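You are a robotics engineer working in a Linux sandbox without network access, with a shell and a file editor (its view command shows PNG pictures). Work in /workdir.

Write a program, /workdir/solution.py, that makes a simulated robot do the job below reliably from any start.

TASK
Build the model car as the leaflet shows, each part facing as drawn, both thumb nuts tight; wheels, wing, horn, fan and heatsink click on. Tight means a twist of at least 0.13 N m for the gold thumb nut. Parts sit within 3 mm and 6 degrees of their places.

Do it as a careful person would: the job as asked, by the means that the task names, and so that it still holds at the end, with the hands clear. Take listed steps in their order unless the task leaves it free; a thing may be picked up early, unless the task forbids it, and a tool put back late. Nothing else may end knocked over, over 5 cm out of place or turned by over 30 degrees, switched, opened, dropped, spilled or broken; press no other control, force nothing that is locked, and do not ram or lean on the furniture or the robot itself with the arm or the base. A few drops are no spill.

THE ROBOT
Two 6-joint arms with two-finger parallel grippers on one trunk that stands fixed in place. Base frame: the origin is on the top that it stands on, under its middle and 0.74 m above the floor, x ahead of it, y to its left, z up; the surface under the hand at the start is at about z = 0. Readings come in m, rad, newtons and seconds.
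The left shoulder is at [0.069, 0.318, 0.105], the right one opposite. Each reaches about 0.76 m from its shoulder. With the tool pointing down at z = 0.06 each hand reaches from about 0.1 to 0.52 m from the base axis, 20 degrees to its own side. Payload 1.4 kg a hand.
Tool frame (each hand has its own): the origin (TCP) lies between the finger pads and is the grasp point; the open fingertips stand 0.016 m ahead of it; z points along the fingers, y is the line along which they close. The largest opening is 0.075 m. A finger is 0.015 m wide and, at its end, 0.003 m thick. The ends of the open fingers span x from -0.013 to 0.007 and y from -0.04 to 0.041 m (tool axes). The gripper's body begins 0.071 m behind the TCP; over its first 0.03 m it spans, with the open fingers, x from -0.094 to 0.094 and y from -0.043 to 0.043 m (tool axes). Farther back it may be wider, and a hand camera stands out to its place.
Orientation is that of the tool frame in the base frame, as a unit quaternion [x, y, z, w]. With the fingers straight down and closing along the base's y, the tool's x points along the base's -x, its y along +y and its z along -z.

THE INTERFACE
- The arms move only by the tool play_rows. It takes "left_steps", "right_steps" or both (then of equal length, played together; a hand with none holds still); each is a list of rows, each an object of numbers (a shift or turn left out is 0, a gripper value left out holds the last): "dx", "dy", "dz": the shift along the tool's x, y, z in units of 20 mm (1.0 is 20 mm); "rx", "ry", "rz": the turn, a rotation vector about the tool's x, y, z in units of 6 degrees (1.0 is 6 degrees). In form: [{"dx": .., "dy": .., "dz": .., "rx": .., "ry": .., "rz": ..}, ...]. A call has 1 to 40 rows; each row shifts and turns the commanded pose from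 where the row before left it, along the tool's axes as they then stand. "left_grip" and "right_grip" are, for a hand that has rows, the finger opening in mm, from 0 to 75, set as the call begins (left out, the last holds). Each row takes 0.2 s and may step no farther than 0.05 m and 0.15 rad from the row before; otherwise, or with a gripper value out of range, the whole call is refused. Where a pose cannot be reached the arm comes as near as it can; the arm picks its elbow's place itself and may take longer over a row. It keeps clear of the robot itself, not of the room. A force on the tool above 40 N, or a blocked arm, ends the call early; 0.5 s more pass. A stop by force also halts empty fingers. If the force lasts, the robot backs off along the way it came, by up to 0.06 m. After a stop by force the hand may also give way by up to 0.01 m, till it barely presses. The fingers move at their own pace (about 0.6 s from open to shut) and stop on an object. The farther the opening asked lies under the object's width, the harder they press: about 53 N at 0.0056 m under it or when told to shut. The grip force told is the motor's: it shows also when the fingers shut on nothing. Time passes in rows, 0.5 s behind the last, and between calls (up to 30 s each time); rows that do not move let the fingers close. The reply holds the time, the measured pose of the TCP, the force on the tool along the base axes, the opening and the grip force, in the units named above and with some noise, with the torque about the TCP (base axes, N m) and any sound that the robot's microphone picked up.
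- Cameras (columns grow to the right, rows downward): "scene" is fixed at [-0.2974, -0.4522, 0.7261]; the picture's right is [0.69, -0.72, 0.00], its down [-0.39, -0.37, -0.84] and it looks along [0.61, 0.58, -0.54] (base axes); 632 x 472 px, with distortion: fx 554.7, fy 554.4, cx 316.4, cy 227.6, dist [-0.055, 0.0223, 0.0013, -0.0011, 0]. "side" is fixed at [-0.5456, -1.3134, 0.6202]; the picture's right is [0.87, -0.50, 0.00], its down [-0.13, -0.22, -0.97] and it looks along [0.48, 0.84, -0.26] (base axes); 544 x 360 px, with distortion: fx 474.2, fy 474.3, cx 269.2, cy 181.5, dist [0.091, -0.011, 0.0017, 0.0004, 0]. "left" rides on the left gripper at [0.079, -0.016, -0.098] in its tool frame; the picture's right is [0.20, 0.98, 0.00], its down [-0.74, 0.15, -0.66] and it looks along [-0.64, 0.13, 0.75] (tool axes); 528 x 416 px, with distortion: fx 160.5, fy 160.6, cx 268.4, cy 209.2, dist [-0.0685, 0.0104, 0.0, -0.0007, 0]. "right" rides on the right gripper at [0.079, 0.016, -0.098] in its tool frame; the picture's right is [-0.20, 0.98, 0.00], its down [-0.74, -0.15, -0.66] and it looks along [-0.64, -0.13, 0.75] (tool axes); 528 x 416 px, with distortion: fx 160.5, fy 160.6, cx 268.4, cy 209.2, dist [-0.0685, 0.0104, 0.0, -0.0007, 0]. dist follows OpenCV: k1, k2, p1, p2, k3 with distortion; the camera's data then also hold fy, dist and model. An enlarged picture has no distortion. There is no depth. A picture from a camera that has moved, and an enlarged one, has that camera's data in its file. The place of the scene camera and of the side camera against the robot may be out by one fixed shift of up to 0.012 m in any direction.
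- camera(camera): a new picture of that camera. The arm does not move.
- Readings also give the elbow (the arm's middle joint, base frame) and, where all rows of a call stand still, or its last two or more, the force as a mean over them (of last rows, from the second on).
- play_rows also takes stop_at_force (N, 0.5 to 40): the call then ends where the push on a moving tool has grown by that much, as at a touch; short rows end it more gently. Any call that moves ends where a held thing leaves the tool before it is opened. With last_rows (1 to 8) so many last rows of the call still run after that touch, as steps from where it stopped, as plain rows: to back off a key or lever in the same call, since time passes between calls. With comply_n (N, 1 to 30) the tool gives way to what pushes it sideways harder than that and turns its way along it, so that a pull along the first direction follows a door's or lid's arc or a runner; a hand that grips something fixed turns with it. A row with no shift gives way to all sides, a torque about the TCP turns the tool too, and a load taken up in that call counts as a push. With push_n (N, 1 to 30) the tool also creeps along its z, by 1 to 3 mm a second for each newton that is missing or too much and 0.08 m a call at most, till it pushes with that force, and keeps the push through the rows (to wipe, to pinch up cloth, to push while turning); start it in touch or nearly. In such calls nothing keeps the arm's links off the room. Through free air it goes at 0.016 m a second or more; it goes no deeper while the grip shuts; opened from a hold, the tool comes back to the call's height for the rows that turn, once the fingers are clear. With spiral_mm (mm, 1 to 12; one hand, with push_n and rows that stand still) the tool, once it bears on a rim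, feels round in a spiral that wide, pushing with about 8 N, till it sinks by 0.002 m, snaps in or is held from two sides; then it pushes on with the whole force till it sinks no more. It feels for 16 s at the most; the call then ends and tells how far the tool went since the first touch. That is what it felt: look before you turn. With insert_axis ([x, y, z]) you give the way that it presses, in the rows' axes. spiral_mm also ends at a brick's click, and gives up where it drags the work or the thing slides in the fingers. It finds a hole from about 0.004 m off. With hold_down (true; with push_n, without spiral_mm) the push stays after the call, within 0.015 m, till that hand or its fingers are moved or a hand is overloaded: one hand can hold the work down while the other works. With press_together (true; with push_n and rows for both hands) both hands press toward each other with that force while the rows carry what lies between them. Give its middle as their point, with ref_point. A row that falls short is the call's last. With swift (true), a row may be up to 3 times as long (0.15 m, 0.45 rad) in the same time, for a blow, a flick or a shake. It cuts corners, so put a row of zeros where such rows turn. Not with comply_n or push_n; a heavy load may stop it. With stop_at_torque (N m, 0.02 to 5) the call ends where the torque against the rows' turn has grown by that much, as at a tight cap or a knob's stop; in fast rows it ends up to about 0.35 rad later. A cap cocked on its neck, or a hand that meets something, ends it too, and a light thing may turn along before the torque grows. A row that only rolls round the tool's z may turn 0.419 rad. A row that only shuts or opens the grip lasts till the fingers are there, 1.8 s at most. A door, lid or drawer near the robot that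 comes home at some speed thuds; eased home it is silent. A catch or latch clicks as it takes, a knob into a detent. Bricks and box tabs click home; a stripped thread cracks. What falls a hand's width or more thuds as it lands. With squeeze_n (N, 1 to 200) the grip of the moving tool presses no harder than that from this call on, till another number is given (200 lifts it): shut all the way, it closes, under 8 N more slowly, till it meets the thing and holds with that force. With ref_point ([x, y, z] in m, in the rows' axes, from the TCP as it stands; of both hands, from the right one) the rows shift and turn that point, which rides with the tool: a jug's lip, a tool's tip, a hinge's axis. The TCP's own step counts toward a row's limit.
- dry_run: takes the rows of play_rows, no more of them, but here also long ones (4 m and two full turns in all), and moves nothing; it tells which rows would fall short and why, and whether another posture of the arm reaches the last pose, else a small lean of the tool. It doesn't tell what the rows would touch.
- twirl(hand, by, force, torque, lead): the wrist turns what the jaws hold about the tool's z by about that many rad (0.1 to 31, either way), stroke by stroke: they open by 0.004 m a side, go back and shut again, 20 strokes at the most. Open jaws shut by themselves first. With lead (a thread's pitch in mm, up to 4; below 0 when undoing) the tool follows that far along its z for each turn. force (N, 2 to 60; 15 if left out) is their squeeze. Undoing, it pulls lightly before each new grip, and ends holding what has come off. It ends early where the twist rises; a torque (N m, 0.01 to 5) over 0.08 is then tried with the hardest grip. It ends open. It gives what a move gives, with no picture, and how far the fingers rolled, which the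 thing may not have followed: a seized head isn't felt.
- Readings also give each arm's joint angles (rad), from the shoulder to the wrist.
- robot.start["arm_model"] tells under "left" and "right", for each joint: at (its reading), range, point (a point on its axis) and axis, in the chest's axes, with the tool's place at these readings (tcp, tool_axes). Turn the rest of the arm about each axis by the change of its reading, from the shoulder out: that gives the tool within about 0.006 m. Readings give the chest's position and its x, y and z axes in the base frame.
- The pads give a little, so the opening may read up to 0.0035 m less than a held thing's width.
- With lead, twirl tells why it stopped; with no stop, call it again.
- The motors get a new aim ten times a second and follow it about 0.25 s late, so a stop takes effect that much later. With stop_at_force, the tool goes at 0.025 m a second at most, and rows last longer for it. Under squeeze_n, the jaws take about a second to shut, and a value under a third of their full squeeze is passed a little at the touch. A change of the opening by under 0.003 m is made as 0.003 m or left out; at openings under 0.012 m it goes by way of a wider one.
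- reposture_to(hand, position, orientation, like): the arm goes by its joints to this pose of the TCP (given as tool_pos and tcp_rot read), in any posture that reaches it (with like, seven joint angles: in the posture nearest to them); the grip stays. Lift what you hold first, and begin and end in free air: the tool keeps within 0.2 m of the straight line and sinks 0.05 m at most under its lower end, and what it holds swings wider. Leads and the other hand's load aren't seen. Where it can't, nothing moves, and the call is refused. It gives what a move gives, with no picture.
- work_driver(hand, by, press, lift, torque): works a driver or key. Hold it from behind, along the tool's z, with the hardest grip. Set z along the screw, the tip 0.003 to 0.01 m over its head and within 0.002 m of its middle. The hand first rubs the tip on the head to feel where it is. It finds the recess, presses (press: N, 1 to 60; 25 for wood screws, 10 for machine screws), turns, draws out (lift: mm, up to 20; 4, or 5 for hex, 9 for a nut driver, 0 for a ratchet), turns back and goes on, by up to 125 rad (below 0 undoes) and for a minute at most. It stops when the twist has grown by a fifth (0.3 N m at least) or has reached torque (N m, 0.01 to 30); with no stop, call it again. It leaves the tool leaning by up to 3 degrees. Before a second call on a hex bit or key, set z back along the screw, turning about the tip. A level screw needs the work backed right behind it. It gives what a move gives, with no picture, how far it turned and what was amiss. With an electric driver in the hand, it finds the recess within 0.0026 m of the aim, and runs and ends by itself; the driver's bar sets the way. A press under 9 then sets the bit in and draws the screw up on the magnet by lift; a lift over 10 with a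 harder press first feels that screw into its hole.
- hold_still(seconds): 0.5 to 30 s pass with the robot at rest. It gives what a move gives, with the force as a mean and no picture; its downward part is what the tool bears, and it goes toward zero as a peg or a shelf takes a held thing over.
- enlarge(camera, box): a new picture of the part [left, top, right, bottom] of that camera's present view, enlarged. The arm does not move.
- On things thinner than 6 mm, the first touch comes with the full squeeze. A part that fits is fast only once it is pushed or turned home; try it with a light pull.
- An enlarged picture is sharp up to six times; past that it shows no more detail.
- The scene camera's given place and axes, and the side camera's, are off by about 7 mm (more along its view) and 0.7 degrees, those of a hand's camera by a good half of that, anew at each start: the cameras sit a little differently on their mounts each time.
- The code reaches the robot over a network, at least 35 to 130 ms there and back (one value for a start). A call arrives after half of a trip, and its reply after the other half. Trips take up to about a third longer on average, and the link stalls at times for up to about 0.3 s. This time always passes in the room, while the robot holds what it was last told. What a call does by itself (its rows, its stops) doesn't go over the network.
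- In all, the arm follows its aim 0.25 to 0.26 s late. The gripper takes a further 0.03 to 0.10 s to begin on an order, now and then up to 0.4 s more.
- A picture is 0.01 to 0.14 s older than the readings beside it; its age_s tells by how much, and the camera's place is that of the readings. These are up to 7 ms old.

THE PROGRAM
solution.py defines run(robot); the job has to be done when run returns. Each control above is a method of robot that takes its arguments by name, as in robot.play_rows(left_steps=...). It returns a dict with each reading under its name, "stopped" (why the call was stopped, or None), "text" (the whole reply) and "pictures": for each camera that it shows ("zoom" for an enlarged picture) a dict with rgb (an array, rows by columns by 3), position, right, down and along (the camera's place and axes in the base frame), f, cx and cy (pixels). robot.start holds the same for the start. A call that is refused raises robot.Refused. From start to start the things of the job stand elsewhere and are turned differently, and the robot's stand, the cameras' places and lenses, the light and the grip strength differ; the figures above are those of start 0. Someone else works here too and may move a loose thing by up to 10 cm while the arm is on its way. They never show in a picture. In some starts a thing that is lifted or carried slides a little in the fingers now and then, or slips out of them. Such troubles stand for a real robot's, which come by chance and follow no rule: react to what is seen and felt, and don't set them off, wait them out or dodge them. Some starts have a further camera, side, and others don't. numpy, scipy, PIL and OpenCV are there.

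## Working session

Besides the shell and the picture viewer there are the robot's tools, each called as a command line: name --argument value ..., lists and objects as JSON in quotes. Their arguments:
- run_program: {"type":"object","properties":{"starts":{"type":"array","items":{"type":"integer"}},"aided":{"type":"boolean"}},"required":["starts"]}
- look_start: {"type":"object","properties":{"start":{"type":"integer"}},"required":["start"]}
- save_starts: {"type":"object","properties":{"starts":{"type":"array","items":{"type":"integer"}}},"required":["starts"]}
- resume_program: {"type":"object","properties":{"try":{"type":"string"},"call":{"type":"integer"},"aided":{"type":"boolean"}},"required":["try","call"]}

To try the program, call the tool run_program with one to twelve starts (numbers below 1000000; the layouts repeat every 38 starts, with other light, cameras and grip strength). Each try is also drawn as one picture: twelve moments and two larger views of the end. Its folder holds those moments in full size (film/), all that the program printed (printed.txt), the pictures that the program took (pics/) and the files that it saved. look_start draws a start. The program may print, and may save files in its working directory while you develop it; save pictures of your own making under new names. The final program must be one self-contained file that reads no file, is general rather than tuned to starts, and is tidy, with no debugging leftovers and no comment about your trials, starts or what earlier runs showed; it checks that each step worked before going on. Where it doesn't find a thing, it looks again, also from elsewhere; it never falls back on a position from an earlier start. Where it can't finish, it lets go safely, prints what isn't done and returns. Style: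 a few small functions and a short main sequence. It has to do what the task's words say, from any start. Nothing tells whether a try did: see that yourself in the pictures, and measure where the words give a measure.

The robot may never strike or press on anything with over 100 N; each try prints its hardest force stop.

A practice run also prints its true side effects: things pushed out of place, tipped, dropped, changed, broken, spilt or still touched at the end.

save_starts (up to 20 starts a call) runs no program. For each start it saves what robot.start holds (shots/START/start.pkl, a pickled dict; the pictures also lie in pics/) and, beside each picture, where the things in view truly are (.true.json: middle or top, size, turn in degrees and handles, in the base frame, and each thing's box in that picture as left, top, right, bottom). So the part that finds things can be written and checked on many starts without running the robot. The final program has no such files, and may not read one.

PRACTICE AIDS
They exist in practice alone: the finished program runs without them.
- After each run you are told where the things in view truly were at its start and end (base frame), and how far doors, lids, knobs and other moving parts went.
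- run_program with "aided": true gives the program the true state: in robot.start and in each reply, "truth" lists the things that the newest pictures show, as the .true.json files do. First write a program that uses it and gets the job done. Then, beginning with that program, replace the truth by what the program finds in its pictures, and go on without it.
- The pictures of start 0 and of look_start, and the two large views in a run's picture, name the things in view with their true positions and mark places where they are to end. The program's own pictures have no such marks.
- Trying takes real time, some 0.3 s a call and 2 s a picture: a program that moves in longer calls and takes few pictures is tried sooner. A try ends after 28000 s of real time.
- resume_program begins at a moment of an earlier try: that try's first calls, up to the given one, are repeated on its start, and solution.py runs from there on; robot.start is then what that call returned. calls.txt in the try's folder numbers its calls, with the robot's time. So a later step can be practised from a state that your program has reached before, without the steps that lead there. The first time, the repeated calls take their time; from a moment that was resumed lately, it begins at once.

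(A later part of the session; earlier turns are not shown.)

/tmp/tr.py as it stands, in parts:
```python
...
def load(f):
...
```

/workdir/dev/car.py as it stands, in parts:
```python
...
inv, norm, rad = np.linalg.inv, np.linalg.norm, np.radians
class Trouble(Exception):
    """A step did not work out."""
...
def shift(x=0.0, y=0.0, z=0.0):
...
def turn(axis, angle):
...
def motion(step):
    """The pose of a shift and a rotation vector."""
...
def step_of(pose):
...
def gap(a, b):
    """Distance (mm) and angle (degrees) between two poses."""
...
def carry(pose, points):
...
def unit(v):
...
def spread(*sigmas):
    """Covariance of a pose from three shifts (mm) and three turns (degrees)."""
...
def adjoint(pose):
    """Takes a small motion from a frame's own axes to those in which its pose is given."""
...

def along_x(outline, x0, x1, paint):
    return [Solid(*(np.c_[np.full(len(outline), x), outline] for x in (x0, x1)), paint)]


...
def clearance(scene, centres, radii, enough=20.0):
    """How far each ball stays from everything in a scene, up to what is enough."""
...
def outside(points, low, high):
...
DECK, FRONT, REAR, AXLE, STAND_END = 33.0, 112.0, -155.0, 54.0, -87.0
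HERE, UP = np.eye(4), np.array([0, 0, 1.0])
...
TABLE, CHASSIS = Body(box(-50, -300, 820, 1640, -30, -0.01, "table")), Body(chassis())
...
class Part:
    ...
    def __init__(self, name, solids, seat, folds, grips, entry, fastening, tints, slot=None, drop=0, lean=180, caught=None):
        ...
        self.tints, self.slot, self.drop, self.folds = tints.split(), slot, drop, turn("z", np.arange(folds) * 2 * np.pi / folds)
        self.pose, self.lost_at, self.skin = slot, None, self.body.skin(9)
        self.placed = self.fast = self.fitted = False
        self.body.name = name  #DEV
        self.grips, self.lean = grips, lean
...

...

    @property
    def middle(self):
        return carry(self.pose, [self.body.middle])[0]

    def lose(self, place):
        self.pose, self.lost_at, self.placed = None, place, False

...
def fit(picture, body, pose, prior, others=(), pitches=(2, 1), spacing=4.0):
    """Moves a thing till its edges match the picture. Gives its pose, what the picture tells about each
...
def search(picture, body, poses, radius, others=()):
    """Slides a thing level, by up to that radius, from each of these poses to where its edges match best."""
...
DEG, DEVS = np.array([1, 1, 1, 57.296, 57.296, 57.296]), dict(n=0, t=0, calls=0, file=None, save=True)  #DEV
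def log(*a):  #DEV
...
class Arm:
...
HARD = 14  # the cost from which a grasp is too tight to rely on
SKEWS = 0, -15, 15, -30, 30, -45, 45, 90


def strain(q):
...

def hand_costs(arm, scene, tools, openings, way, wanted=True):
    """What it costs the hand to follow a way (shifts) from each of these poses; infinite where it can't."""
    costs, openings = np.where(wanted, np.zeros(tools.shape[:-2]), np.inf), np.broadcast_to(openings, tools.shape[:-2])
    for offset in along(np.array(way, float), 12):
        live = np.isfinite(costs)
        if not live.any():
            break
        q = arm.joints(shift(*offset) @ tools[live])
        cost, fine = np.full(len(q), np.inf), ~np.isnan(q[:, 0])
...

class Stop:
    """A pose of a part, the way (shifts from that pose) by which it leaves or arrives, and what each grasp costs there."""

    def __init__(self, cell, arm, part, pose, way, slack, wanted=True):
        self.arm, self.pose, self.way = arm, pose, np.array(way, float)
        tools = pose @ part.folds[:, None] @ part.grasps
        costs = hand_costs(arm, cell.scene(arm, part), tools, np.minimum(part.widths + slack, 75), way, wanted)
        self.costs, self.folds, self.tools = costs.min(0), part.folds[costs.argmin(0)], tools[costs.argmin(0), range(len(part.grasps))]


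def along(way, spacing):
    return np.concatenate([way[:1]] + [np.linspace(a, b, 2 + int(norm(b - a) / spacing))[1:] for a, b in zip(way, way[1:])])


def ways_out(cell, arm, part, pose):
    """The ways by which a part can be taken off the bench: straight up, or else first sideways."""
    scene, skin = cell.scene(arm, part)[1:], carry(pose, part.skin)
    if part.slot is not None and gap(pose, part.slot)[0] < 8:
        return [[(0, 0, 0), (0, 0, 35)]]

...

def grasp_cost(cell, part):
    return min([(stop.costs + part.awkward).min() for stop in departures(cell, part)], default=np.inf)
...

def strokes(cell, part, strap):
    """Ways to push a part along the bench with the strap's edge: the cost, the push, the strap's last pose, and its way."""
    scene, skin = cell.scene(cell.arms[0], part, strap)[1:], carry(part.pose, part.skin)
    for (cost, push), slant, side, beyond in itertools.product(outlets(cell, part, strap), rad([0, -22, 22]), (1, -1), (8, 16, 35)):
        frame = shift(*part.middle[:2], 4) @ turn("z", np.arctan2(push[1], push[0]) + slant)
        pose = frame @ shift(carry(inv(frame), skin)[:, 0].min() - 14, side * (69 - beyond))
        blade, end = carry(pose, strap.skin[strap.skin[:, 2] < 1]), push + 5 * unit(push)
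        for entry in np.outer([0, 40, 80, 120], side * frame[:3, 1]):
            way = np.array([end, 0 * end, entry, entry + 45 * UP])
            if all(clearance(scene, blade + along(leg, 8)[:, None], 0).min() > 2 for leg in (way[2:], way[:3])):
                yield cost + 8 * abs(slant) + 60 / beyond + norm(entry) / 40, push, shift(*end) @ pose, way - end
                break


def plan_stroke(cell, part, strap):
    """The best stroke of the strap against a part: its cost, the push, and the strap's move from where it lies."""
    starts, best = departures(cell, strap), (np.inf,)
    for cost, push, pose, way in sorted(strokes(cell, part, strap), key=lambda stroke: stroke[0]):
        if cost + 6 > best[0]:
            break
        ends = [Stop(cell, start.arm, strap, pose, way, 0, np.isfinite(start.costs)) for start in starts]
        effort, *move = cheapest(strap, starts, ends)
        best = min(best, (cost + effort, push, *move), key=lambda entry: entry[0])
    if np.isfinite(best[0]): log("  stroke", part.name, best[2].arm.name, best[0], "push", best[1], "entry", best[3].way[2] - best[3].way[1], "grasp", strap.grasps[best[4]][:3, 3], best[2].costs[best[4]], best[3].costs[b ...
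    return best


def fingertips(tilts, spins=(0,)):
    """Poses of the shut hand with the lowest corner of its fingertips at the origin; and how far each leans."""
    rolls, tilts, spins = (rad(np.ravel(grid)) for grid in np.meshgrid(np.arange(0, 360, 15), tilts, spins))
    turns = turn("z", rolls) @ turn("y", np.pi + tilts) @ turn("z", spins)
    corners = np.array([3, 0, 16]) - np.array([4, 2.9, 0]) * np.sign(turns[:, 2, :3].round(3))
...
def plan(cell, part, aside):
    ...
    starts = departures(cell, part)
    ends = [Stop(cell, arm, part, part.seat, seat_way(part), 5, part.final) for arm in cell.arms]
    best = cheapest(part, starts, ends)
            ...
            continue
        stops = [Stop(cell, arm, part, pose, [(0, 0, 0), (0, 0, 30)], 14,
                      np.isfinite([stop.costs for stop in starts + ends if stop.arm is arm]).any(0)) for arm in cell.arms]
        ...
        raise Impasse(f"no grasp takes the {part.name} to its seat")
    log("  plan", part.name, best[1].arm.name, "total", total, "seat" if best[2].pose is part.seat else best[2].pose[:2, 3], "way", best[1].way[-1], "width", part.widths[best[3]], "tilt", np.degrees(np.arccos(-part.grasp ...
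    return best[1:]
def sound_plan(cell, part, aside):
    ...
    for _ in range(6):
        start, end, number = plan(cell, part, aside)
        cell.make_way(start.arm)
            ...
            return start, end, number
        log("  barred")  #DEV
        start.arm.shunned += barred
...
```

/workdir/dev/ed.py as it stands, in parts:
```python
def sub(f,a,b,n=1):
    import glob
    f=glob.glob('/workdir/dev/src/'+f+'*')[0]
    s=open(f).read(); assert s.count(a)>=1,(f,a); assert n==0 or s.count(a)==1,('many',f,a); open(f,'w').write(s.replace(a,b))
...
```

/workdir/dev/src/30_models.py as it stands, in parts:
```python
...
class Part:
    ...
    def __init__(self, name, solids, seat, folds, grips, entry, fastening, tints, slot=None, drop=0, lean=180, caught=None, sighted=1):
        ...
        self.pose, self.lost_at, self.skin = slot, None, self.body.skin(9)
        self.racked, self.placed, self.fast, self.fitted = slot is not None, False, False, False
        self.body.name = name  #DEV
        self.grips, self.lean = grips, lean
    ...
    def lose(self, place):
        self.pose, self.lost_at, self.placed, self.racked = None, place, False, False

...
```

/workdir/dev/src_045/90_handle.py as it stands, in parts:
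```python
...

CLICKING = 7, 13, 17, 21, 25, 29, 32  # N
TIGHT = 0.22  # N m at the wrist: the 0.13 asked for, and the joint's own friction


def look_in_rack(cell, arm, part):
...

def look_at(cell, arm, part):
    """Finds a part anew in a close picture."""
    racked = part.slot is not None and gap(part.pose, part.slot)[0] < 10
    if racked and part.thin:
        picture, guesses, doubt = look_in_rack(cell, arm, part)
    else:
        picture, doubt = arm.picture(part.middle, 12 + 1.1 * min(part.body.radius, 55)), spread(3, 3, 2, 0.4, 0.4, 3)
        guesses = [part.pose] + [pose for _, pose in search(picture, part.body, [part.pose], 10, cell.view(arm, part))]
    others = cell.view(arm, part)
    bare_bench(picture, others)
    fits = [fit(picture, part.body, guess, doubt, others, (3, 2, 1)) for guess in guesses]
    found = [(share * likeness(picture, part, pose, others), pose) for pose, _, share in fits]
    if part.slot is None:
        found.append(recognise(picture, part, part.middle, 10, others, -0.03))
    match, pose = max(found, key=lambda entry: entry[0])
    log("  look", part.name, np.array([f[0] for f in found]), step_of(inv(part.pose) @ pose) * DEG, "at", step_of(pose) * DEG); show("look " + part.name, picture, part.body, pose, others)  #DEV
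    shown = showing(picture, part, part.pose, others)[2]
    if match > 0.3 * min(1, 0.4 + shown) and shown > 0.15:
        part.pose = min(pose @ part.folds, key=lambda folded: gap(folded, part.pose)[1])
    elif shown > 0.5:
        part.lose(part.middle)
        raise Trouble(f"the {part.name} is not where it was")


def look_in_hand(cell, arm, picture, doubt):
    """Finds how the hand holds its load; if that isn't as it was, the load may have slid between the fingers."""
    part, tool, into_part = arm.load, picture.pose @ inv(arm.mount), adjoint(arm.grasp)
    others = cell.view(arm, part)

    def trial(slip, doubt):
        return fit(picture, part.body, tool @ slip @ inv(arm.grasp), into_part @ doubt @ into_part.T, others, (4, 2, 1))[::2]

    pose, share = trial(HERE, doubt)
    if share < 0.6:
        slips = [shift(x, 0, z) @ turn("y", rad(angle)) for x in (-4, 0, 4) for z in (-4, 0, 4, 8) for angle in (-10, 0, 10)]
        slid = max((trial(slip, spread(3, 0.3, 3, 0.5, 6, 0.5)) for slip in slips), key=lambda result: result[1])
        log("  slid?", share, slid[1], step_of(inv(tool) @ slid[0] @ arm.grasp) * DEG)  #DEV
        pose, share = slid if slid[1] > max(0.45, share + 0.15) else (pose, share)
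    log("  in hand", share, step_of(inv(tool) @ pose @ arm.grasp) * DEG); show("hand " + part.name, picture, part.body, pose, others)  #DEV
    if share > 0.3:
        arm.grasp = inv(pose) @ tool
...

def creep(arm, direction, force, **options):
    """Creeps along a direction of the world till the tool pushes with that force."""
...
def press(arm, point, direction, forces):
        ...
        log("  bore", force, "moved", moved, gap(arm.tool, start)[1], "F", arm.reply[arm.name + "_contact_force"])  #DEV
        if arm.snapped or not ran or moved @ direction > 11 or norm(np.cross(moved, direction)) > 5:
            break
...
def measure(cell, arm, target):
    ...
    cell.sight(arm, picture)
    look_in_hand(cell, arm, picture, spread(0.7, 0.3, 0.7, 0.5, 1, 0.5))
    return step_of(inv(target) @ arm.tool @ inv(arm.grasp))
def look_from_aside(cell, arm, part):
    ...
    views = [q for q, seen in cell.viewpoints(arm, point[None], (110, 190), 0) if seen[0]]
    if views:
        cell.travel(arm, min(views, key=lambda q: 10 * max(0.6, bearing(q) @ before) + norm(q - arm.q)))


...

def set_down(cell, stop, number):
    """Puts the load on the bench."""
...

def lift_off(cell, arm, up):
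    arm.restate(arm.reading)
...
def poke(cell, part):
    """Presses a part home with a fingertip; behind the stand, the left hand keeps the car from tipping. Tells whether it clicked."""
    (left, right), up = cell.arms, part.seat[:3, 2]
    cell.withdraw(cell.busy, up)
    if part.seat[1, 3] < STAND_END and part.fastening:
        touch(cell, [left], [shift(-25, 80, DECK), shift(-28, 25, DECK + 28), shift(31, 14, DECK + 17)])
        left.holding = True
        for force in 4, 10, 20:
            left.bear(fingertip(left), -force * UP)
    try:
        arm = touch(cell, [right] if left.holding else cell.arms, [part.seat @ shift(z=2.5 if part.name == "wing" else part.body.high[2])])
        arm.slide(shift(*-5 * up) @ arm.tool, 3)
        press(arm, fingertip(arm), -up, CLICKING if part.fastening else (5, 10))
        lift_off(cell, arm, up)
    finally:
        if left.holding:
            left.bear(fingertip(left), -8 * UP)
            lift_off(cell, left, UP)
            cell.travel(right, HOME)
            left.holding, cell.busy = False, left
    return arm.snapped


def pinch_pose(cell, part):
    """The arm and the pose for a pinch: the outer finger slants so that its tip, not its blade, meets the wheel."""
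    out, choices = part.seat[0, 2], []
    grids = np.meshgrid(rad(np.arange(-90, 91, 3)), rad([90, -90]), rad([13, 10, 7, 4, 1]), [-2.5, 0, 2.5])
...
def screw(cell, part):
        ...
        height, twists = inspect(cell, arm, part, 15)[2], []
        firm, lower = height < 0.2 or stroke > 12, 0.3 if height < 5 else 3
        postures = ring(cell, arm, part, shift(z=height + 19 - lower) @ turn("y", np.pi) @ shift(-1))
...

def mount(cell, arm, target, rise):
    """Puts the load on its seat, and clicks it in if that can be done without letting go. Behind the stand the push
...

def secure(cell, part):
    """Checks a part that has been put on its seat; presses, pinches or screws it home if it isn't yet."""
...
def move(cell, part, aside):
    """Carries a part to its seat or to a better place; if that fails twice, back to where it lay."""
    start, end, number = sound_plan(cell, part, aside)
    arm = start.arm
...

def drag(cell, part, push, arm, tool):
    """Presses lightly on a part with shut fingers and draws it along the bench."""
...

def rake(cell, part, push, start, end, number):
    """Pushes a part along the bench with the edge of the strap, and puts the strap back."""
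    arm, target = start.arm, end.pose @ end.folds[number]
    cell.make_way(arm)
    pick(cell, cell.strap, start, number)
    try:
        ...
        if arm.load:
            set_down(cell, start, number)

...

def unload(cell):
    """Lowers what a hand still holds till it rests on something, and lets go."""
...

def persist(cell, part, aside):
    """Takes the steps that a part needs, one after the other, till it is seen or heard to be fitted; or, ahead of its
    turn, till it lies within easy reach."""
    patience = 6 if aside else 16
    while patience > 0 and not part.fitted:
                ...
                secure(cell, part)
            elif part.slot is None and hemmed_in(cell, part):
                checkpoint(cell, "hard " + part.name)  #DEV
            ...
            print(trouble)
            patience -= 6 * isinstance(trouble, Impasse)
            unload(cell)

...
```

```bash
cd /workdir; cat > /tmp/e3.py <<'E'
import sys; sys.path.insert(0,'/workdir/dev')
from ed import *
sub('30','        self.racked, self.placed, self.fast, self.fitted = slot is not None, False, False, False\n','        self.placed = self.fast = self.fitted = False\n')
sub('30','self.pose, self.lost_at, self.placed, self.racked = None, place, False, False','self.pose, self.lost_at, self.placed = None, place, False')
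sub('30','''    def lose(self''','''    @property
    def racked(self):
        return self.slot is not None and gap(self.pose, self.slot)[0] < 25 and self.pose[:3, 2] @ self.slot[:3, 2] > 0.9

    def lose(self''')
# ---- plan
sub('80','''SKEWS = 0, -15, 15, -30, 30, -45, 45, 90
''','''SKEWS = 0, -15, 15, -30, 30, -45, 45, 90
Hold = namedtuple("Hold", "arm pose grasp width skew way seated")  # one end of a move
''')
sub('80','''def hand_costs(arm, scene, tools, openings, way, wanted=True):
    """What it costs the hand to follow a way (shifts) from each of these poses; infinite where it can't."""''','''def hand_costs(arm, scene, tools, openings, way, wanted=True, backs=(0,)):
    """What it costs the hand to follow a way (shifts) from each of these poses, and to draw back so far; infinite where it can't."""''')
sub('80','for offset in along(np.array(way, float), 12):\n        live','for offset, back in itertools.product(along(np.array(way, float), 12), backs):\n        live')
sub('80','q = arm.joints(shift(*offset) @ tools[live])','q = arm.joints(shift(*offset) @ tools[live] @ shift(z=-back))')
between('80','class Stop:','def along','''class Stop:
    """A pose of a part, and what each grasp costs there. The open hand comes and goes along its fingers; the part leaves or
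    arrives by the best of some ways (shifts from that pose)."""

    def __init__(self, cell, arm, part, pose, ways, slack, wanted=True):
        self.arm, self.part, self.pose, self.ways = arm, part, pose, [np.array(way, float) for way in ways]
        scene, tools = cell.scene(arm, part), pose @ part.folds[:, None] @ part.grasps
        empty = hand_costs(arm, scene, tools, np.minimum(part.widths + slack, 75), ways[0][:1], wanted, (0, 11, 22, 33) if slack else (0,))
        self.table = np.array([np.maximum(empty, hand_costs(arm, scene, tools, part.widths, way, np.isfinite(empty))) + norm(way[1, :2]) / 40
                               for way in self.ways])
        self.costs = self.table.min((0, 1))

    def hold(self, number):
        part, (way, fold) = self.part, np.unravel_index(self.table[..., number].argmin(), self.table.shape[:2])
        return Hold(self.arm, self.pose @ part.folds[fold], part.grasps[number], part.widths[number], part.skews[number], self.ways[way],
                    self.pose is part.seat)


''')
between('80','def ways_out','def grasp_cost','''def ways_out(cell, part):
    """The ways by which a part can be taken off the bench: straight up, or else first sideways."""
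    scene, skin, ways = cell.scene(cell.arms[0], part)[1:], carry(part.pose, part.skin), []
    now = clearance(scene, skin, 0).min()

    def room(*leg):
        return clearance(scene, skin + along(np.array(leg), 5)[:, None], 0).min()

    if part.racked or room(0 * UP, 38 * UP) > min(4, now - 0.5):
        return [[0 * UP, 38 * UP]]
    for side in turn("z", rad(range(0, 360, 20)))[:, :3, 0]:
        for out in np.outer(range(10, 130, 10), side) + 2 * UP:
            if room(out - 10 * side, out) < min(2, now - 0.5):
                break
            if room(out, out + 38 * UP) > 6:
                ways.append([0 * UP, out, out + 38 * UP])
                break
    return sorted(ways, key=lambda way: norm(way[1]))[:9]


def cheapest(part, starts, ends):
    """The best of all moves between these stops: its cost, and its two ends."""
    moves = [(start.costs + end.costs + part.awkward, start, end) for start in starts for end in ends if start.arm is end.arm]
    moves = [(costs.min(), start.hold(costs.argmin()), end.hold(costs.argmin())) for costs, start, end in moves]
    return min(moves, key=lambda move: move[0], default=(np.inf,))


def departures(cell, part):
    if part.pose[2, 3] < 6 and part.pose[2, 2] > 0.95 and not part.racked:
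        part.pose = shift(*part.pose[:2, 3]) @ turn("z", np.arctan2(part.pose[1, 0], part.pose[0, 0]))
    ways = ways_out(cell, part)
    return [Stop(cell, arm, part, part.pose, ways, 8) for arm in cell.arms if ways]


''')
between('80','def strokes','def fingertips','''def strokes(cell, part, strap):
    """Ways to push a part along the bench with the strap's edge or end: the cost, the push, the strap's last pose, and its way."""
    scene, skin = cell.scene(cell.arms[0], part, strap)[1:], carry(part.pose, part.skin)
    stances = [(8 * abs(slant) + 60 / beyond, slant, shift(-14, side * (69 - beyond)), (0, side, 0))
               for slant, side, beyond in itertools.product(rad([0, -22, 22]), (1, -1), (8, 16, 35))]
    stances.append((14, 0, shift(-74) @ turn("z", np.pi / 2), (-1, 0, 0)))
    for (cost, push), (clumsy, slant, stance, out) in itertools.product(outlets(cell, part, strap), stances):
        frame = shift(*part.middle[:2], 4) @ turn("z", np.arctan2(push[1], push[0]) + slant)
        pose = frame @ shift(carry(inv(frame), skin)[:, 0].min()) @ stance
        blade, end = carry(pose, strap.skin[strap.skin[:, 2] < 1]), push + 5 * unit(push)
        for entry in np.outer([0, 40, 80, 120], frame[:3, :3] @ out):
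            way = np.array([end, 0 * end, entry, entry + 45 * UP])
            if all(clearance(scene, blade + along(leg, 8)[:, None], 0).min() > 2 for leg in (way[2:], way[:3])):
                yield cost + clumsy + norm(entry) / 40, push, shift(*end) @ pose, way - end
                break


def plan_stroke(cell, part, strap):
    """The best stroke of the strap against a part: its cost, the push, and the strap's move from where it lies."""
    starts, best = departures(cell, strap), (np.inf,)
    for cost, push, pose, way in sorted(strokes(cell, part, strap), key=lambda stroke: stroke[0]):
        if cost + 6 > best[0]:
            break
        ends = [Stop(cell, start.arm, strap, pose, [way], 0, np.isfinite(start.costs)) for start in starts]
        effort, *move = cheapest(strap, starts, ends)
        best = min(best, (cost + effort, push, *move), key=lambda entry: entry[0])
    if np.isfinite(best[0]): log("  stroke", part.name, best[2].arm.name, best[0], "push", best[1], "entry", best[3].way[2] - best[3].way[1], "grasp", best[2].grasp[:3, 3], "along", best[3].pose[:3, 1] @ unit(best[1]))  #DEV
    return best


''')
sub('80','ends = [Stop(cell, arm, part, part.seat, seat_way(part), 5, part.final) for arm in cell.arms]','''way = np.outer([part.drop, part.entry + 14], part.seat[:3, 2])
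    ends = [Stop(cell, arm, part, part.seat, [way], 5, part.final) for arm in cell.arms]''')
sub('80','stops = [Stop(cell, arm, part, pose, [(0, 0, 0), (0, 0, 30)], 14,','stops = [Stop(cell, arm, part, pose, [[0 * UP, 30 * UP]], 14,')
sub('80','''"seat" if best[2].pose is part.seat else best[2].pose[:2, 3], "way", best[1].way[-1], "width", part.widths[best[3]], "tilt", np.degrees(np.arccos(-part.grasps[best[3]][2, 2])), "awk", part.awkward[best[3]], best[1].costs[best[3]], best[2].costs[best[3]])''','''"seat" if best[2].seated else best[2].pose[:2, 3], "way", best[1].way[-1], "width", best[1].width, "tilt", np.degrees(np.arccos(-best[1].grasp[2, 2])), "skew", best[1].skew * 57.3, "cost", best[0])''')
between('80','        start, end, number = plan(','        log("  barred")','''        start, end = plan(cell, part, aside)
        cell.make_way(start.arm)
        barred = [hold.pose @ hold.grasp for hold in (start, end) if not hold.arm.allows(hold.pose @ hold.grasp)]
        if not barred:
            return start, end
''')
E
python3 /tmp/e3.py; cp dev/src/90_handle.py /tmp/90_old.py; cat > /tmp/e4.py <<'E'
import sys; sys.path.insert(0,'/workdir/dev')
from ed import *
sub('90','CLICKING = 7, 13, 17, 21, 25, 29, 32  # N','CLICKING = 7, 13, 17, 21, 25, 29, 33, 36  # N')
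sub('90','''TIGHT = 0.22  # N m at the wrist: the 0.13 asked for, and the joint's own friction
''','''TIGHT = 0.22  # N m at the wrist: the 0.13 asked for, and the joint's own friction
Touch = namedtuple("Touch", "cost arm spot tip posture")
''')
between('90','def look_at(','def creep(','''def look_at(cell, arm, part):
    """Finds a part anew in a close picture. Tells whether it did."""
    if outside(part.middle[None], CHASSIS.low, CHASSIS.high)[0] < 50:
        cell.sight(arm, arm.picture(part.middle * (0.6, 0.9, 1), 130))
    if part.racked and part.thin:
        picture, guesses, doubt = look_in_rack(cell, arm, part)
    else:
        picture, doubt = arm.picture(part.middle, part.frame), spread(3, 3, 2, 0.4, 0.4, 3)
        guesses = [part.pose] + [pose for _, pose in search(picture, part.body, [part.pose], 10, cell.view(arm, part))]
    others = cell.view(arm, part)
    bare_bench(picture, others)
    fits = [fit(picture, part.body, guess, doubt, others, (3, 2, 1)) for guess in guesses]
    found = [(share * likeness(picture, part, pose, others), pose) for pose, _, share in fits]
    if not part.racked:
        found.append(recognise(picture, part, part.middle, 10, others, -0.03))
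    match, pose = max(found, key=lambda entry: entry[0])
    log("  look", part.name, np.array([f[0] for f in found]), step_of(inv(part.pose) @ pose) * DEG, "at", step_of(pose) * DEG); show("look " + part.name, picture, part.body, pose, others)  #DEV
    shown = showing(picture, part, part.pose, others)[2]
    if match > 0.2 * min(1, 0.4 + shown) and shown > 0.15:
        part.pose = min(pose @ part.folds, key=lambda folded: gap(folded, part.pose)[1])
        return True
    if shown > 0.5 and not part.racked:
        part.lose(part.middle)
        raise Trouble(f"the {part.name} is not where it was")
    return False


def look_in_hand(cell, arm, doubt, picture=None):
    """Finds how the hand holds its load; if that isn't as it was, the load may have slid between the fingers.
    Gives the share of its edges that were found."""
    part, into_part = arm.load, adjoint(arm.grasp)
    picture = picture or arm.picture(carry(arm.tool @ inv(arm.grasp), [part.body.middle])[0], part.frame)
    tool, others = picture.pose @ inv(arm.mount), cell.view(arm, part)

    def trial(slip, doubt):
        return fit(picture, part.body, tool @ slip @ inv(arm.grasp), into_part @ doubt @ into_part.T, others, (4, 2, 1))[::2]

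    pose, share = trial(HERE, doubt)
    for needed, reaches, angles, askew in (0.6, (-4, 0, 4), (-10, 0, 10), 0.5), (0.33, (-9, 0, 9), (-40, -22, 0, 22, 40), 4):
        if share < needed:
            slips = [shift(x, 0, z) @ turn("y", rad(angle)) for x in reaches for z in (*reaches, 2 * reaches[2]) for angle in angles]
            slid = max((trial(slip, spread(3, 0.3, 3, askew, 6, askew)) for slip in slips), key=lambda result: result[1])
            log("  slid?", share, slid[1], step_of(inv(tool) @ slid[0] @ arm.grasp) * DEG)  #DEV
            pose, share = slid if slid[1] > max(0.45, share + 0.15) else (pose, share)
    if arm.felt:
        ray = (pose - picture.pose)[:3, 3]
        pose = shift(*arm.felt * unit(ray) - ray) @ pose
    log("  in hand", share, step_of(inv(tool) @ pose @ arm.grasp) * DEG); show("hand " + part.name, picture, part.body, pose, others)  #DEV
    if share > 0.3:
        arm.grasp = inv(pose) @ tool
    return share


def reach_round(cell, part, hold):
    """Puts the open fingers round a part, with two looks at it on the way. Tells whether it was seen."""
    arm, part.pose, backs = hold.arm, hold.pose, shift(z=-np.arange(0, 34, 3))

    def room(scene, opening):
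        return arm.room(arm.joints(part.pose @ hold.grasp @ backs, -0.02), scene, opening).min(1)

    opening = max(np.minimum(hold.width + np.array([24, 18, 13, 8]), 75), key=lambda wide: min(4, room(cell.scene(arm, part)[1:], wide).min()))
    clear = np.min([room([(part.body, part.pose)], max(0, hold.width + more)) for more in (-12, -4, 4)], 0) > 4
    tool, seen = part.pose @ hold.grasp, False
    cell.approach(arm, tool @ backs[-1], -tool[:3, 2], opening)
    for back in backs[np.argmax(clear) if clear.any() else -1], HERE:
        seen |= look_at(cell, arm, part)
        if max(gap(part.pose, hold.pose)) > 14 or not room(cell.scene(arm, part)[1:], opening).min() > -0.5:
            log("  moved", np.array(gap(part.pose, hold.pose)), room(cell.scene(arm, part)[1:], opening).min())  #DEV
            raise Trouble(f"the {part.name} doesn't lie as it seemed to")
        if back is HERE:
            arm.settle(part.pose @ hold.grasp @ last, 1.2, 4, tool[:3, 2])
        arm.ease(part.pose @ hold.grasp @ back)
        last = back
    return seen


def check_hold(cell, arm, hold):
    """Makes sure that the load is in the hand about as planned; one taken askew may have turned any way."""
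    part, pose = arm.load, arm.tool @ inv(arm.grasp)
    if hold.skew and pose[2, 3] < 10:
        middle = carry(pose, [part.body.middle])[0]
        picture, others = arm.picture(middle, part.frame + 8), cell.view(arm, part)
        bare_bench(picture, others)
        match, found = recognise(picture, part, middle, 14, others)
        log("  askew", match, step_of(inv(pose) @ found) * DEG if match else "", hold.skew * 57.3); show("askew", picture, part.body if match else None, found, others)  #DEV
        arm.grasp = inv(found) @ arm.tool if match > 0.2 else arm.grasp
    share = look_in_hand(cell, arm, spread(1.5, 0.5, 1.5, 0.7, 2, 0.7))
    far, turned = gap(arm.grasp, hold.grasp)
    if 0 < share < 0.2 or (not hold.skew and (far > 11 or turned > 20)):
        arm.shunned.append(hold.pose @ hold.grasp)
        raise Trouble(f"the {part.name} sits badly in the fingers")


def pick(cell, part, hold):
    """Takes a part off the bench. The closing fingers square it up and bring it to their middle."""
    arm, seen = hold.arm, reach_round(cell, part, hold)
    opening = arm.opening
    arm.grip(0)
    log("  gripped", arm.width, "of", hold.width, "opening", opening, (arm.tool - part.pose @ hold.grasp)[:3, 3])  #DEV
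    if not (part.widths.min() if hold.skew else hold.width) - 4 < arm.width < hold.width + 2:
        arm.grip(opening)
        arm.shunned.append(hold.pose @ hold.grasp)
        if not (seen and part.racked):
            part.lose(part.middle)
        raise Trouble(f"the fingers missed the {part.name}")
    arm.grasp = hold.grasp @ motion(step_of(inv(part.pose @ hold.grasp) @ arm.tool) * (1, 0, 1, 0, 1, 0))
    arm.load, arm.held, arm.felt, part.placed, start = part, arm.width, None, False, arm.tool
    for offset in hold.way[1:-1]:
        arm.ease(shift(*offset) @ start)
    if hold.skew or len(hold.way) > 2:
        check_hold(cell, arm, hold)
    arm.slide(shift(*hold.way[-1]) @ start)
    check_hold(cell, arm, hold)


''')
sub('30','self.pose, self.lost_at, self.skin = slot, None, self.body.skin(9)','self.pose, self.lost_at, self.skin, self.frame = slot, None, self.body.skin(9), 12 + 1.1 * min(self.body.radius, 55)')
sub('90','moved @ direction > 11 or norm(np.cross(moved, direction)) > 5:','moved @ direction > 6 + 0.25 * force or norm(np.cross(moved, direction)) > 3 + 0.2 * force:')
sub('90','look_in_hand(cell, arm, picture, spread(0.7, 0.3, 0.7, 0.5, 1, 0.5))','look_in_hand(cell, arm, spread(0.7, 0.3, 0.7, 0.5, 1, 0.5), picture)')
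sub('90','''    if views:
        cell.travel(arm, min(views, key=lambda q: 10 * max(0.6, bearing(q) @ before) + norm(q - arm.q)))
''','''    for q in sorted(views, key=lambda q: 10 * max(0.6, bearing(q) @ before) + norm(q - arm.q))[:3]:
        with suppress(Trouble):
            return cell.travel(arm, q)
''')
between('90','def set_down(','def lift_off(','''def set_down(cell, hold):
    """Puts the load on the bench."""
    arm, rise = hold.arm, hold.way[-1] - hold.way[-2]
    target = shift(*hold.way[-2]) @ (hold.pose @ hold.grasp @ inv(arm.grasp) if hold.skew else hold.pose)
    bring(cell, arm, target, rise)
    arm.slide(shift(z=4) @ target @ arm.grasp)
    creep(arm, -UP, 3)
    let_go(arm, arm.width + 12)
    cell.back_off(arm)


def line_up(cell, arm, target):
    """Brings the load by sight to just short of where it meets the car."""
    for height, within in (arm.load.entry + 6, 1.5), (arm.load.entry + 2, 0.5):
        measure(cell, arm, target)
        arm.slide(target @ shift(z=height) @ arm.grasp, 5)
        arm.settle(target @ shift(z=height) @ arm.grasp, within, free=target[:3, 2])


def feel_depth(cell, arm, target):
    """A picture tells well in which direction the load lies, but not how far off. So it is set on the brim of its seat,
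    where its height is known."""
    part, arm.felt = arm.load, None
    for side in 4, -4:
        brim = shift(*side * unit(arm.tool[:3, 1] * (1, 1, 0))) @ target
        line_up(cell, arm, brim)
        arm.slide(brim @ shift(z=part.entry - 5) @ arm.grasp, 2)
        press(arm, brim[:3, 3], -UP, [3])
        off = measure(cell, arm, target)
        ray = (arm.tool @ inv(arm.grasp) - arm.tool @ arm.mount)[:3, 3]
        further = (part.entry - off[2]) / min(-0.1, unit(ray)[2])
        log("  felt", off[:3], "further", further, "ray", unit(ray))  #DEV
        arm.restate(arm.reading)
        arm.slide(shift(z=part.entry + 7 - off[2]) @ arm.tool, 4)
        if abs(part.entry - off[2]) < 4.5:
            arm.felt = norm(ray) + further if unit(ray)[2] < -0.35 else None
            return


def engage(cell, arm, target):
    """Lines the load up over its seat and lowers it till it has entered."""
    part, up = arm.load, target[:3, 2]
    for attempt in range(3):
        if attempt >= part.sighted:
            feel_depth(cell, arm, target)
        line_up(cell, arm, target)
        log("  aligned", step_of(inv(target) @ arm.tool @ inv(arm.grasp)) * DEG)  #DEV
        arm.slide(target @ shift(z=part.entry - 1.5) @ arm.grasp, 2)
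        arm.settle(target @ shift(z=part.entry - 1.5) @ arm.grasp, 0.7, 3, up)
        log("  entering", step_of(inv(target) @ arm.tool @ inv(arm.grasp)) * DEG)  #DEV
        arm.slide(target @ shift(z=max(part.entry - 7, part.drop - 1)) @ arm.grasp, 2)
        for forces in [5], [7, 10], None:
            if forces:
                press(arm, target[:3, 3], -up, forces)
            else:
                creep(arm, -up, 5, spiral_mm=3)
            off = measure(cell, arm, target)
            log("  pushed", off * DEG)  #DEV
            if arm.snapped or (off[2] < part.caught and norm(off[:2]) < (2.6 if arm.felt else 4)):
                return
            if norm(off[:2]) > 4:
                break
        arm.restate(arm.reading)
        arm.slide(shift(*up * (part.entry + 8 - off[2])) @ arm.tool)
    raise Trouble(f"the {part.name} doesn't enter its seat")


def touches(cell, arms, spots):
    """The ways to bring shut fingertips onto these spots, each a pose with z pointing out of a surface; the best first."""
    rolls, tilts = (np.ravel(grid) for grid in np.meshgrid(rad(np.arange(0, 360, 15)), rad(np.arange(0, 80, 15))))
    tips, choices = turn("z", rolls) @ turn("y", np.pi + tilts) @ shift(np.where(tilts, -7, -3.5), 0, -16), []
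    for arm, spot in itertools.product(arms, spots):
        postures = arm.joints(spot @ shift(z=[[4], [10], [20]]) @ tips)
        fine = ~np.isnan(postures).any((0, 2))
        rooms = arm.room(postures[:, fine], cell.scene(arm), 0)
        rooms[..., HAND_BALLS[:, 2].clip(0).nonzero()[0]] += 6
        for room, q, tilt, tip in zip(rooms.min((0, 2)), postures[0, fine], tilts[fine], tips[fine]):
            choices += [Touch(2 * tilt + 15 / room + strain(q) + (arm is not cell.busy), arm, spot, tip, q)] if room > 1.5 else []
    return sorted(choices, key=lambda choice: choice.cost)


def touch(cell, choices):
    """Brings shut fingertips to just over a spot, in the first of these ways. Gives the arm."""
    if not choices:
        raise Trouble("the hands can't get at a place to press")
    _, arm, spot, tip, _ = choices[0]
    log("  touch", arm.name, spot[:3, 3], np.degrees(np.arccos(-tip[2, 2])), choices[0].cost)  #DEV
    cell.approach(arm, spot @ shift(z=12) @ tip, spot[:3, 2], 0)
    cell.sight(arm, arm.picture(spot[:3, 3], 90))
    arm.slide(spot @ shift(z=6) @ tip, 4)
    arm.settle(spot @ shift(z=6) @ tip, 1, 4, spot[:3, 2])
    return arm


def counterholds(cell, spot):
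    """The ways for the left hand to hold the front of the car down that leave the right one room to get at a spot."""
    (left, right), found = cell.arms, []
    choices = touches(cell, [left], [shift(-25, 80, DECK), shift(0, 140, DECK), shift(-28, 25, DECK + 28), shift(31, 14, DECK + 17)])
    for choice in choices[::1 + len(choices) // 40]:
        left.holding = choice.posture
        found += [choice._replace(cost=choice.cost + other.cost) for other in touches(cell, [right], [spot])[:1]]
    left.holding = None
    return sorted(found, key=lambda choice: choice.cost)


''')
between('90','    (left, right), up = cell.arms, part.seat[:3, 2]','def pinch_pose','''    (left, right), up = cell.arms, part.seat[:3, 2]
    spot, tipping = part.seat @ shift(z=2.5 if part.name == "wing" else part.body.high[2]), part.seat[1, 3] < STAND_END and part.fastening
    cell.withdraw(cell.busy, up)
    if tipping:
        left.holding = touch(cell, counterholds(cell, spot)).q
        for force in 4, 10, 20:
            left.bear(fingertip(left), -force * UP)
    try:
        arm = touch(cell, touches(cell, [right] if tipping else cell.arms, [spot]))
        arm.slide(shift(*-5 * up) @ arm.tool, 3)
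        press(arm, fingertip(arm), -up, CLICKING if part.fastening else (5, 10))
        lift_off(cell, arm, up)
    finally:
        if tipping:
            left.bear(fingertip(left), -8 * UP)
            lift_off(cell, left, UP)
            left.holding = left.q
            with suppress(Trouble):
                cell.travel(right, HOME)
            left.holding, cell.busy = None, left
    return arm.snapped


''')
sub('90','height < 0.2 or stroke > 12','height < 0.45 or stroke > 12')
between('90','def mount(','def secure(','''def mount(cell, hold):
    """Puts the load on its seat, and clicks it in if that can be done without letting go. Behind the stand the push
    slants toward it, lest the car tips."""
    arm, part, target = hold.arm, hold.arm.load, hold.pose
    bring(cell, arm, target, hold.way[-1])
    checkpoint(cell, "over " + part.name)  #DEV
    engage(cell, arm, target)
    if part.fastening == "click" and not arm.snapped:
        overhang = max(0, STAND_END - target[1, 3])
        press(arm, target[:3, 3], unit(np.array([0, overhang / 150, -1])), CLICKING[:4] if overhang else CLICKING)
    let_go(arm, arm.width + 7)
    part.placed, part.fast = True, arm.snapped
    cell.withdraw(arm, -arm.tool[:3, 2])
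    checkpoint(cell, "placed " + part.name)  #DEV


''')
between('90','    start, end, number = sound_plan','def drag(','''    start, end = sound_plan(cell, part, aside)
    pick(cell, part, start)
    for hold in end, end, start:
        try:
            return mount(cell, hold) if hold.seated else set_down(cell, hold)
        except Trouble as trouble:
            if not hold.arm.load or hold is start:
                raise
            log("TROUBLE", trouble); checkpoint(cell, "trouble")  #DEV
            print(trouble)
            hold.arm.shunned.append(hold.pose @ hold.grasp)


''')
sub('90','def rake(cell, part, push, start, end, number):','def rake(cell, part, push, start, end):')
sub('90','arm, target = start.arm, end.pose @ end.folds[number]','arm, target = start.arm, end.pose')
sub('90','pick(cell, cell.strap, start, number)','pick(cell, cell.strap, start)')
sub('90','set_down(cell, start, number)','set_down(cell, start)')
between('90','def unload(','def persist(','''def recover(cell):
    """Lowers what the hand still holds till it rests on something, lets go, and draws back."""
    arm, part = cell.busy, cell.busy.load
    if part:
        with suppress(Trouble):
            tools = shift(z=-np.arange(0, 400, 3)) @ arm.tool
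            rooms = arm.room(arm.joints(tools, -0.02), cell.scene(arm), arm.width, arm.cargo()).min(1)
            arm.slide(tools[np.argmin(rooms > 3)])
            creep(arm, -UP, 3)
    if arm.load:
        let_go(arm, arm.width + 12)
    with suppress(Trouble):
        cell.back_off(arm)
    if part and part.pose is not None and not part.racked:
        part.lose(part.middle)


''')
sub('90','patience = 6 if aside else 16','patience = 9 if aside else 20')
sub('90','elif part.slot is None and hemmed_in(cell, part):','elif not part.racked and hemmed_in(cell, part):')
sub('90','''            patience -= 6 * isinstance(trouble, Impasse)
            unload(cell)''','''            patience -= 8 * isinstance(trouble, Impasse)
            recover(cell)''')
E
python3 /tmp/e4.py; python3 dev/build.py; python3 -m pyflakes dev/car.py 2>&1 | head; cat dev/build.py dev/full dev/res dev/t16.py; cat dev/mock.py
```

```text
python3.13: No module named pyflakes
import glob,sys
s=''.join(open(f).read() for f in sorted(glob.glob('/workdir/dev/src/*.py'))).rstrip()+'\n'
open('/workdir/dev/car.py','w').write(s)
if '--final' in sys.argv: open('/workdir/solution.py','w').write(''.join(l for l in s.splitlines(True) if '#DEV' not in l))
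#!/bin/bash
# freezes the present build for a batch and writes a wrapper that runs it whole
cd /workdir; python3 dev/build.py; d=/tmp/frozen/$(date +%H%M%S); mkdir -p $d; cp dev/car.py dev/devrun.py $d; sed -i "s#sys.path.insert(0,'/workdir/dev')#sys.path.append('/workdir/dev')#" $d/devrun.py
cat > solution.py <<F
import sys; sys.path.insert(0,'$d')
from devrun import *
def run(robot): guard(full,robot)
F
#!/bin/bash
# res run tag from to : writes a solution.py that resumes at a checkpoint; prints try and call
d=$(ls -d /workdir/runs/*$1* | tail -1); f=$(ls $d/ck*$2*.pkl | tail -${N:-1} | head -1); n=$((10#$(basename $f | cut -c3-6)))
cat > /workdir/solution.py <<F
import sys; sys.path.insert(0,'/workdir/dev')
from devrun import *
def go(robot):
    cell=resume(robot,'$(basename $d)',$n)
    $3
def run(robot): guard(go,robot)
F
echo $(basename $d) $n
from t10 import *
import time
from devrun import why
def sim(cell,p,tag):
    t=time.time(); out=[]; p0=p.pose
    p.find_grasps(SKEWS if len(p.folds)<5 else [0],6)
    for n in range(4):
        b=grasp_cost(cell,p)
        if b<20: out.append(f'grasp{b:.0f}'); break
        d=plan_drag(cell,p); s=plan_stroke(cell,p,cell.strap); m=min(d,s,key=lambda e:e[0])
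        if not np.isfinite(m[0]): out.append('FAIL'); break
        out.append(f'd{d[0]:.0f}/s{s[0]:.0f}'); p.pose=shift(*m[1])@p.pose
    print(tag,*out,'t',round(time.time()-t),end=' | ',flush=True); p.pose=p0
if __name__=='__main__':
  for a in sys.argv[1:]:
    k,i,*xy=a.split(':'); cell=world(int(k)); p=cell.parts[int(i)]
    if xy: p.pose=shift(float(xy[0]),float(xy[1]))@turn('z',rad(float(xy[2])))
    print(a,p.name,end=' '); sim(cell,p,'early')
    for q in cell.parts[:min(9,int(i))]: q.pose=q.seat
    sim(cell,p,'late'); print()
"""Ideal robot without contacts, for shaking out crashes."""
from starts import *
import car
class Mock:
    class Refused(Exception): pass
    def __init__(s,k,render=True):
        s.start=pickle.load(open(f'/workdir/shots/{k}/start.pkl','rb')); s.r=dict(s.start); s.world=shift(*-chassis_at(k),0)
        s.arms={n:Arm(s,n) for n in ('left','right')}; s.parts=truth(k); s.render=render
        for a in s.arms.values(): a.base=s.world@a.foot
    def play_rows(s,**o):
        for n,a in s.arms.items():
            if n+'_steps' in o:
                T=a.reading
                for r in o[n+'_steps']:
                    v=np.array([r[k] for k in ('dx','dy','dz','rx','ry','rz')])*np.repeat([20,rad(6)],3); assert norm(v[:3])<50 and norm(v[3:])<.15+(.27 if norm(v[:5])<1e-6 else 0),v
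                    T=T@motion(v)
                a.reading=T; a.q=solve(T); a.width=o.get(n+'_grip',a.width); q=a.q*a.sign+[0,0,0,0,np.pi/2,0]
                s.r=dict(s.r); s.r[n+'_joint angles']=np.insert(q,2,0); s.r[n+'_tool_pos']=(a.foot@T)[:3,3]/1000; s.r[n+'_width']=a.width/1000; s.r['time_s']+=.8+.2*len(o[n+'_steps']); s.r['text']=''
        return s.r
    def shot(s,n,d):
        a=s.arms[n]; p=Picture(d,a.tool@a.mount); h,w=d['rgb'].shape[:2]; uv=np.mgrid[:h:2,:w:2][::-1].reshape(2,-1).T+.5
        sc=[(TABLE,HERE),(CHASSIS,HERE),(RACKS,HERE),(Body(fingers(a.width,'black')),a.tool)]+[(q.body,q.pose) for q in s.parts if q.pose is not None]
        _,pa,no=cast(sc,p.pose[:3,3],p.rays(uv)); names,i=np.unique(pa,return_inverse=True)
        c=np.nan_to_num(np.array([PAINTS[x] for x in names],float),nan=110)[i]*(.7+.3*no[:,2:]+.1*no[:,:1])
        return dict(d,rgb=cv2.resize(c.reshape(h//2,w//2,3).astype(np.uint8),(w,h)))
    def camera(s,camera): return dict(pictures={camera:s.shot(camera,s.start['pictures'][camera]) if camera in s.arms else s.start['pictures'][camera]})
    def enlarge(s,camera,box):
        d=s.start['pictures'][camera]; z=528/(box[2]-box[0]); e=dict(rgb=d['rgb'],f=d['f']*z,cx=(d['cx']-box[0])*z,cy=(d['cy']-box[1])*z)
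        return dict(pictures=dict(zoom=s.shot(camera,e)))
def truth(k):
    parts=kit(); c=chassis_at(k); T=list(L[str(k%38)])
    for p in parts:
        if p.slot is not None: p.pose=p.slot; continue
        t=[t for t in T if t['name'].endswith(p.name)]
        if t:
            t=t[0]; T.remove(t); m=p.body.middle; p.pose=shift(*(np.array(t['centre'][:2])*1000-c),0)@turn('z',rad(t.get('turn',t.get('yaw',0))+90))@shift(-m[0],-m[1])
    return parts
```

```bash
cd /workdir; cat > /tmp/e5.py <<'E'
import sys; sys.path.insert(0,'/workdir/dev')
from ed import *
between('90','def reach_round(','def check_hold','''def reach_round(cell, part, hold):
    """Puts the open fingers round a part, with two looks at it on the way. Tells whether it was seen."""
    arm, part.pose, backs, tool = hold.arm, hold.pose, shift(z=-np.arange(0, 34, 3)), hold.pose @ hold.grasp

    def room(scene, opening):
        return arm.room(arm.joints(part.pose @ hold.grasp @ backs, -0.02), scene, opening).min(1)

    def look():
        seen = look_at(cell, arm, part)
        if max(gap(part.pose, hold.pose)) > 14 or not room(cell.scene(arm, part)[1:], opening).min() > -0.5:
            log("  moved", np.array(gap(part.pose, hold.pose)), room(cell.scene(arm, part)[1:], opening).min())  #DEV
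            raise Trouble(f"the {part.name} doesn't lie as it seemed to")
        return seen

    opening = max(np.minimum(hold.width + np.array([24, 18, 13, 8]), 75), key=lambda wide: min(4, room(cell.scene(arm, part)[1:], wide).min()))
    clear = np.min([room([(part.body, part.pose)], max(0, hold.width + more)) for more in (-12, -4, 4)], 0) > 4
    near = hold.grasp @ backs[np.argmax(clear) if clear.any() else -1]
    cell.approach(arm, tool @ backs[-1], -tool[:3, 2], opening)
    seen = look()
    arm.ease(part.pose @ near)
    seen |= look()
    arm.settle(part.pose @ near, 1.2, 4, tool[:3, 2])
    arm.ease(part.pose @ hold.grasp)
    return seen


''')
E
python3 /tmp/e5.py; python3 dev/build.py
cat > dev/lint.py <<'E'
import symtable,builtins,sys,ast
src=open('/workdir/dev/car.py').read(); top=symtable.symtable(src,'car','exec')
G={s.get_name() for s in top.get_symbols() if s.is_assigned() or s.is_imported() or s.is_namespace()}|set(dir(builtins)); used=set()
def walk(t):
    for s in t.get_symbols():
        if s.is_referenced(): used.add(s.get_name())
        if s.is_global() and s.is_referenced() and s.get_name() not in G: print('undefined',s.get_name(),'in',t.get_name())
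        if t.get_type()=='function' and s.is_local() and not s.is_referenced() and not s.get_name().startswith(('_','.')) and not any(s.get_name() in [x.get_name() for x in c.get_symbols()] for c in t.get_children()): print('unused',s.get_name(),'in',t.get_name())
    for c in t.get_children(): walk(c)
walk(top); print('unused globals',sorted(G-used-set(dir(builtins))))
T=ast.parse(src); F={n.name:n for n in T.body if isinstance(n,ast.FunctionDef)}; M={n.name:n for c in T.body if isinstance(c,ast.ClassDef) for n in c.body if isinstance(n,ast.FunctionDef)}
for c in ast.walk(T):
    if isinstance(c,ast.Call) and not any(isinstance(a,ast.Starred) for a in c.args):
        f,k=(F.get(c.func.id),0) if isinstance(c.func,ast.Name) else (M.get(c.func.attr),1) if isinstance(c.func,ast.Attribute) else (None,0)
        if f and f.name not in ('errors','take','room','allows'):
            n=len(c.args)+k; hi=len(f.args.args); lo=hi-len(f.args.defaults)
            if (n>hi and not f.args.vararg) or n+len(c.keywords)<lo: print('args',f.name,'line',c.lineno)
E
python3 dev/lint.py; cat dev/t10.py dev/t13.py | head -70
```

```text
unused x in rim
unused y in rim
unused length in rim
unused width in rim
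unused paint in rim
unused rings in rim
unused radius in filleted
unused pose in moved
unused end in genexpr
unused arch in heatsink
unused nut in kit
unused post in kit
unused wheel in kit
unused x in kit
unused facing in kit
unused opening in fingers
unused paint in fingers
unused x in hand_balls
unused upper in errors
unused back in sensitivity
unused without in scene
unused eye in sight
unused picture in chassis_in
unused table in chassis_in
unused hue in tints
unused masks in likeness
unused empty in __init__
unused spacing in along
unused part in cheapest
unused ends in cheapest
unused ways in departures
unused pose in plan_stroke
unused way in plan_stroke
unused way in plan
unused doubt in look_at
unused angles in look_in_hand
unused force in drag
unused globals ['ConvexHull']
from t8 import *
car.log=lambda *a:None
import re
names={id(TABLE):'TABLE',id(CHASSIS):'CHASSIS',id(RACKS):'RACKS',id(ROD_RACK):'ROD_RACK',id(ROOM):'ROOM',id(TRUNK):'TRUNK',id(FOOT):'FOOT'}
def hard():
    k=None
    for l in open('/tmp/t8.txt'):
        if l.startswith('== layout'): k=int(l.split()[2])
        if l.startswith('TROUBLE'): yield k,re.search('takes the (.*) to',l)[1]
def setup(k,name,nth=0):
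    cell=world(k); p=[q for q in cell.parts if q.name==name][nth]
    for q in cell.parts[:cell.parts.index(p)]: q.pose=q.seat
    return cell,p
if __name__=='__main__':
  for k,name in hard():
   for nth in range(1+(name=='thumb nut')):
    cell,p=setup(k,name,nth)
    if p.pose is None: continue
    a=cell.arms[0]; skin=carry(p.pose,p.skin); sc=cell.scene(a,p)[1:]
    near=sorted((round(clearance([e],skin,0,40.).min()),names.get(id(e[0]),getattr(e[0],'name','limb'))) for e in sc)[:2]
    ways=ways_out(cell,a,p,p.pose); c=[min([Stop(cell,a,p,p.pose,w,8).costs.min() for w in ways] or [-1]) for a in cell.arms]
    if nth+(name=='thumb nut') and min(c)<50: continue
    print(k,name[:8],p.middle[:2].round(),'feet',[round(norm(p.middle[:2]-a.base[:2,3])) for a in cell.arms],*[f'{n[:7]}:{d}' for d,n in near if d<40],'ways',len(ways),round(norm(ways[0][1][:2])) if ways else '',np.round(c,1))
from t10 import *
import time
H=sorted(set(hard())|{(6,'fan')})
if len(sys.argv)>3: H=[h for h in H if str(h[0]) in sys.argv[3:]]
SK=[0,-15,15,-30,30,-45,45,90]
def best(cell,p): return min([(s.costs+p.awkward).min() for s in departures(cell,p)] or [np.inf])
for k,name in H[int(sys.argv[1])::int(sys.argv[2])]:
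  for nth in range(1+(name=='thumb nut')):
    cell,p=setup(k,name,nth)
    if p.pose is None or best(cell,p)<HARD: continue
    t=time.time(); out=[]; where=p.middle[:2].round()
    for early in True,False:
        cell=world(k); p=[q for q in cell.parts if q.name==name][nth]
        if not early:
            for q in cell.parts[:min(9,cell.parts.index(p))]: q.pose=q.seat
        p.find_grasps([0] if name=='thumb nut' else SK,6)
        for n in range(4):
            b=best(cell,p)
            if b<20: out.append(f'grasp{b:.0f}'); break
            d=plan_drag(cell,p); s=plan_stroke(cell,p,cell.parts[9]); m=min(d,s,key=lambda e:e[0])
            if not np.isfinite(m[0]): out.append('FAIL'); break
            out.append(f'd{d[0]:.0f}/s{s[0]:.0f}'); p.pose=shift(*m[1])@p.pose
        if b<20: break
        out.append('|')
    print(k,name[:8],where,*out,'t',round(time.time()-t),flush=True)
```

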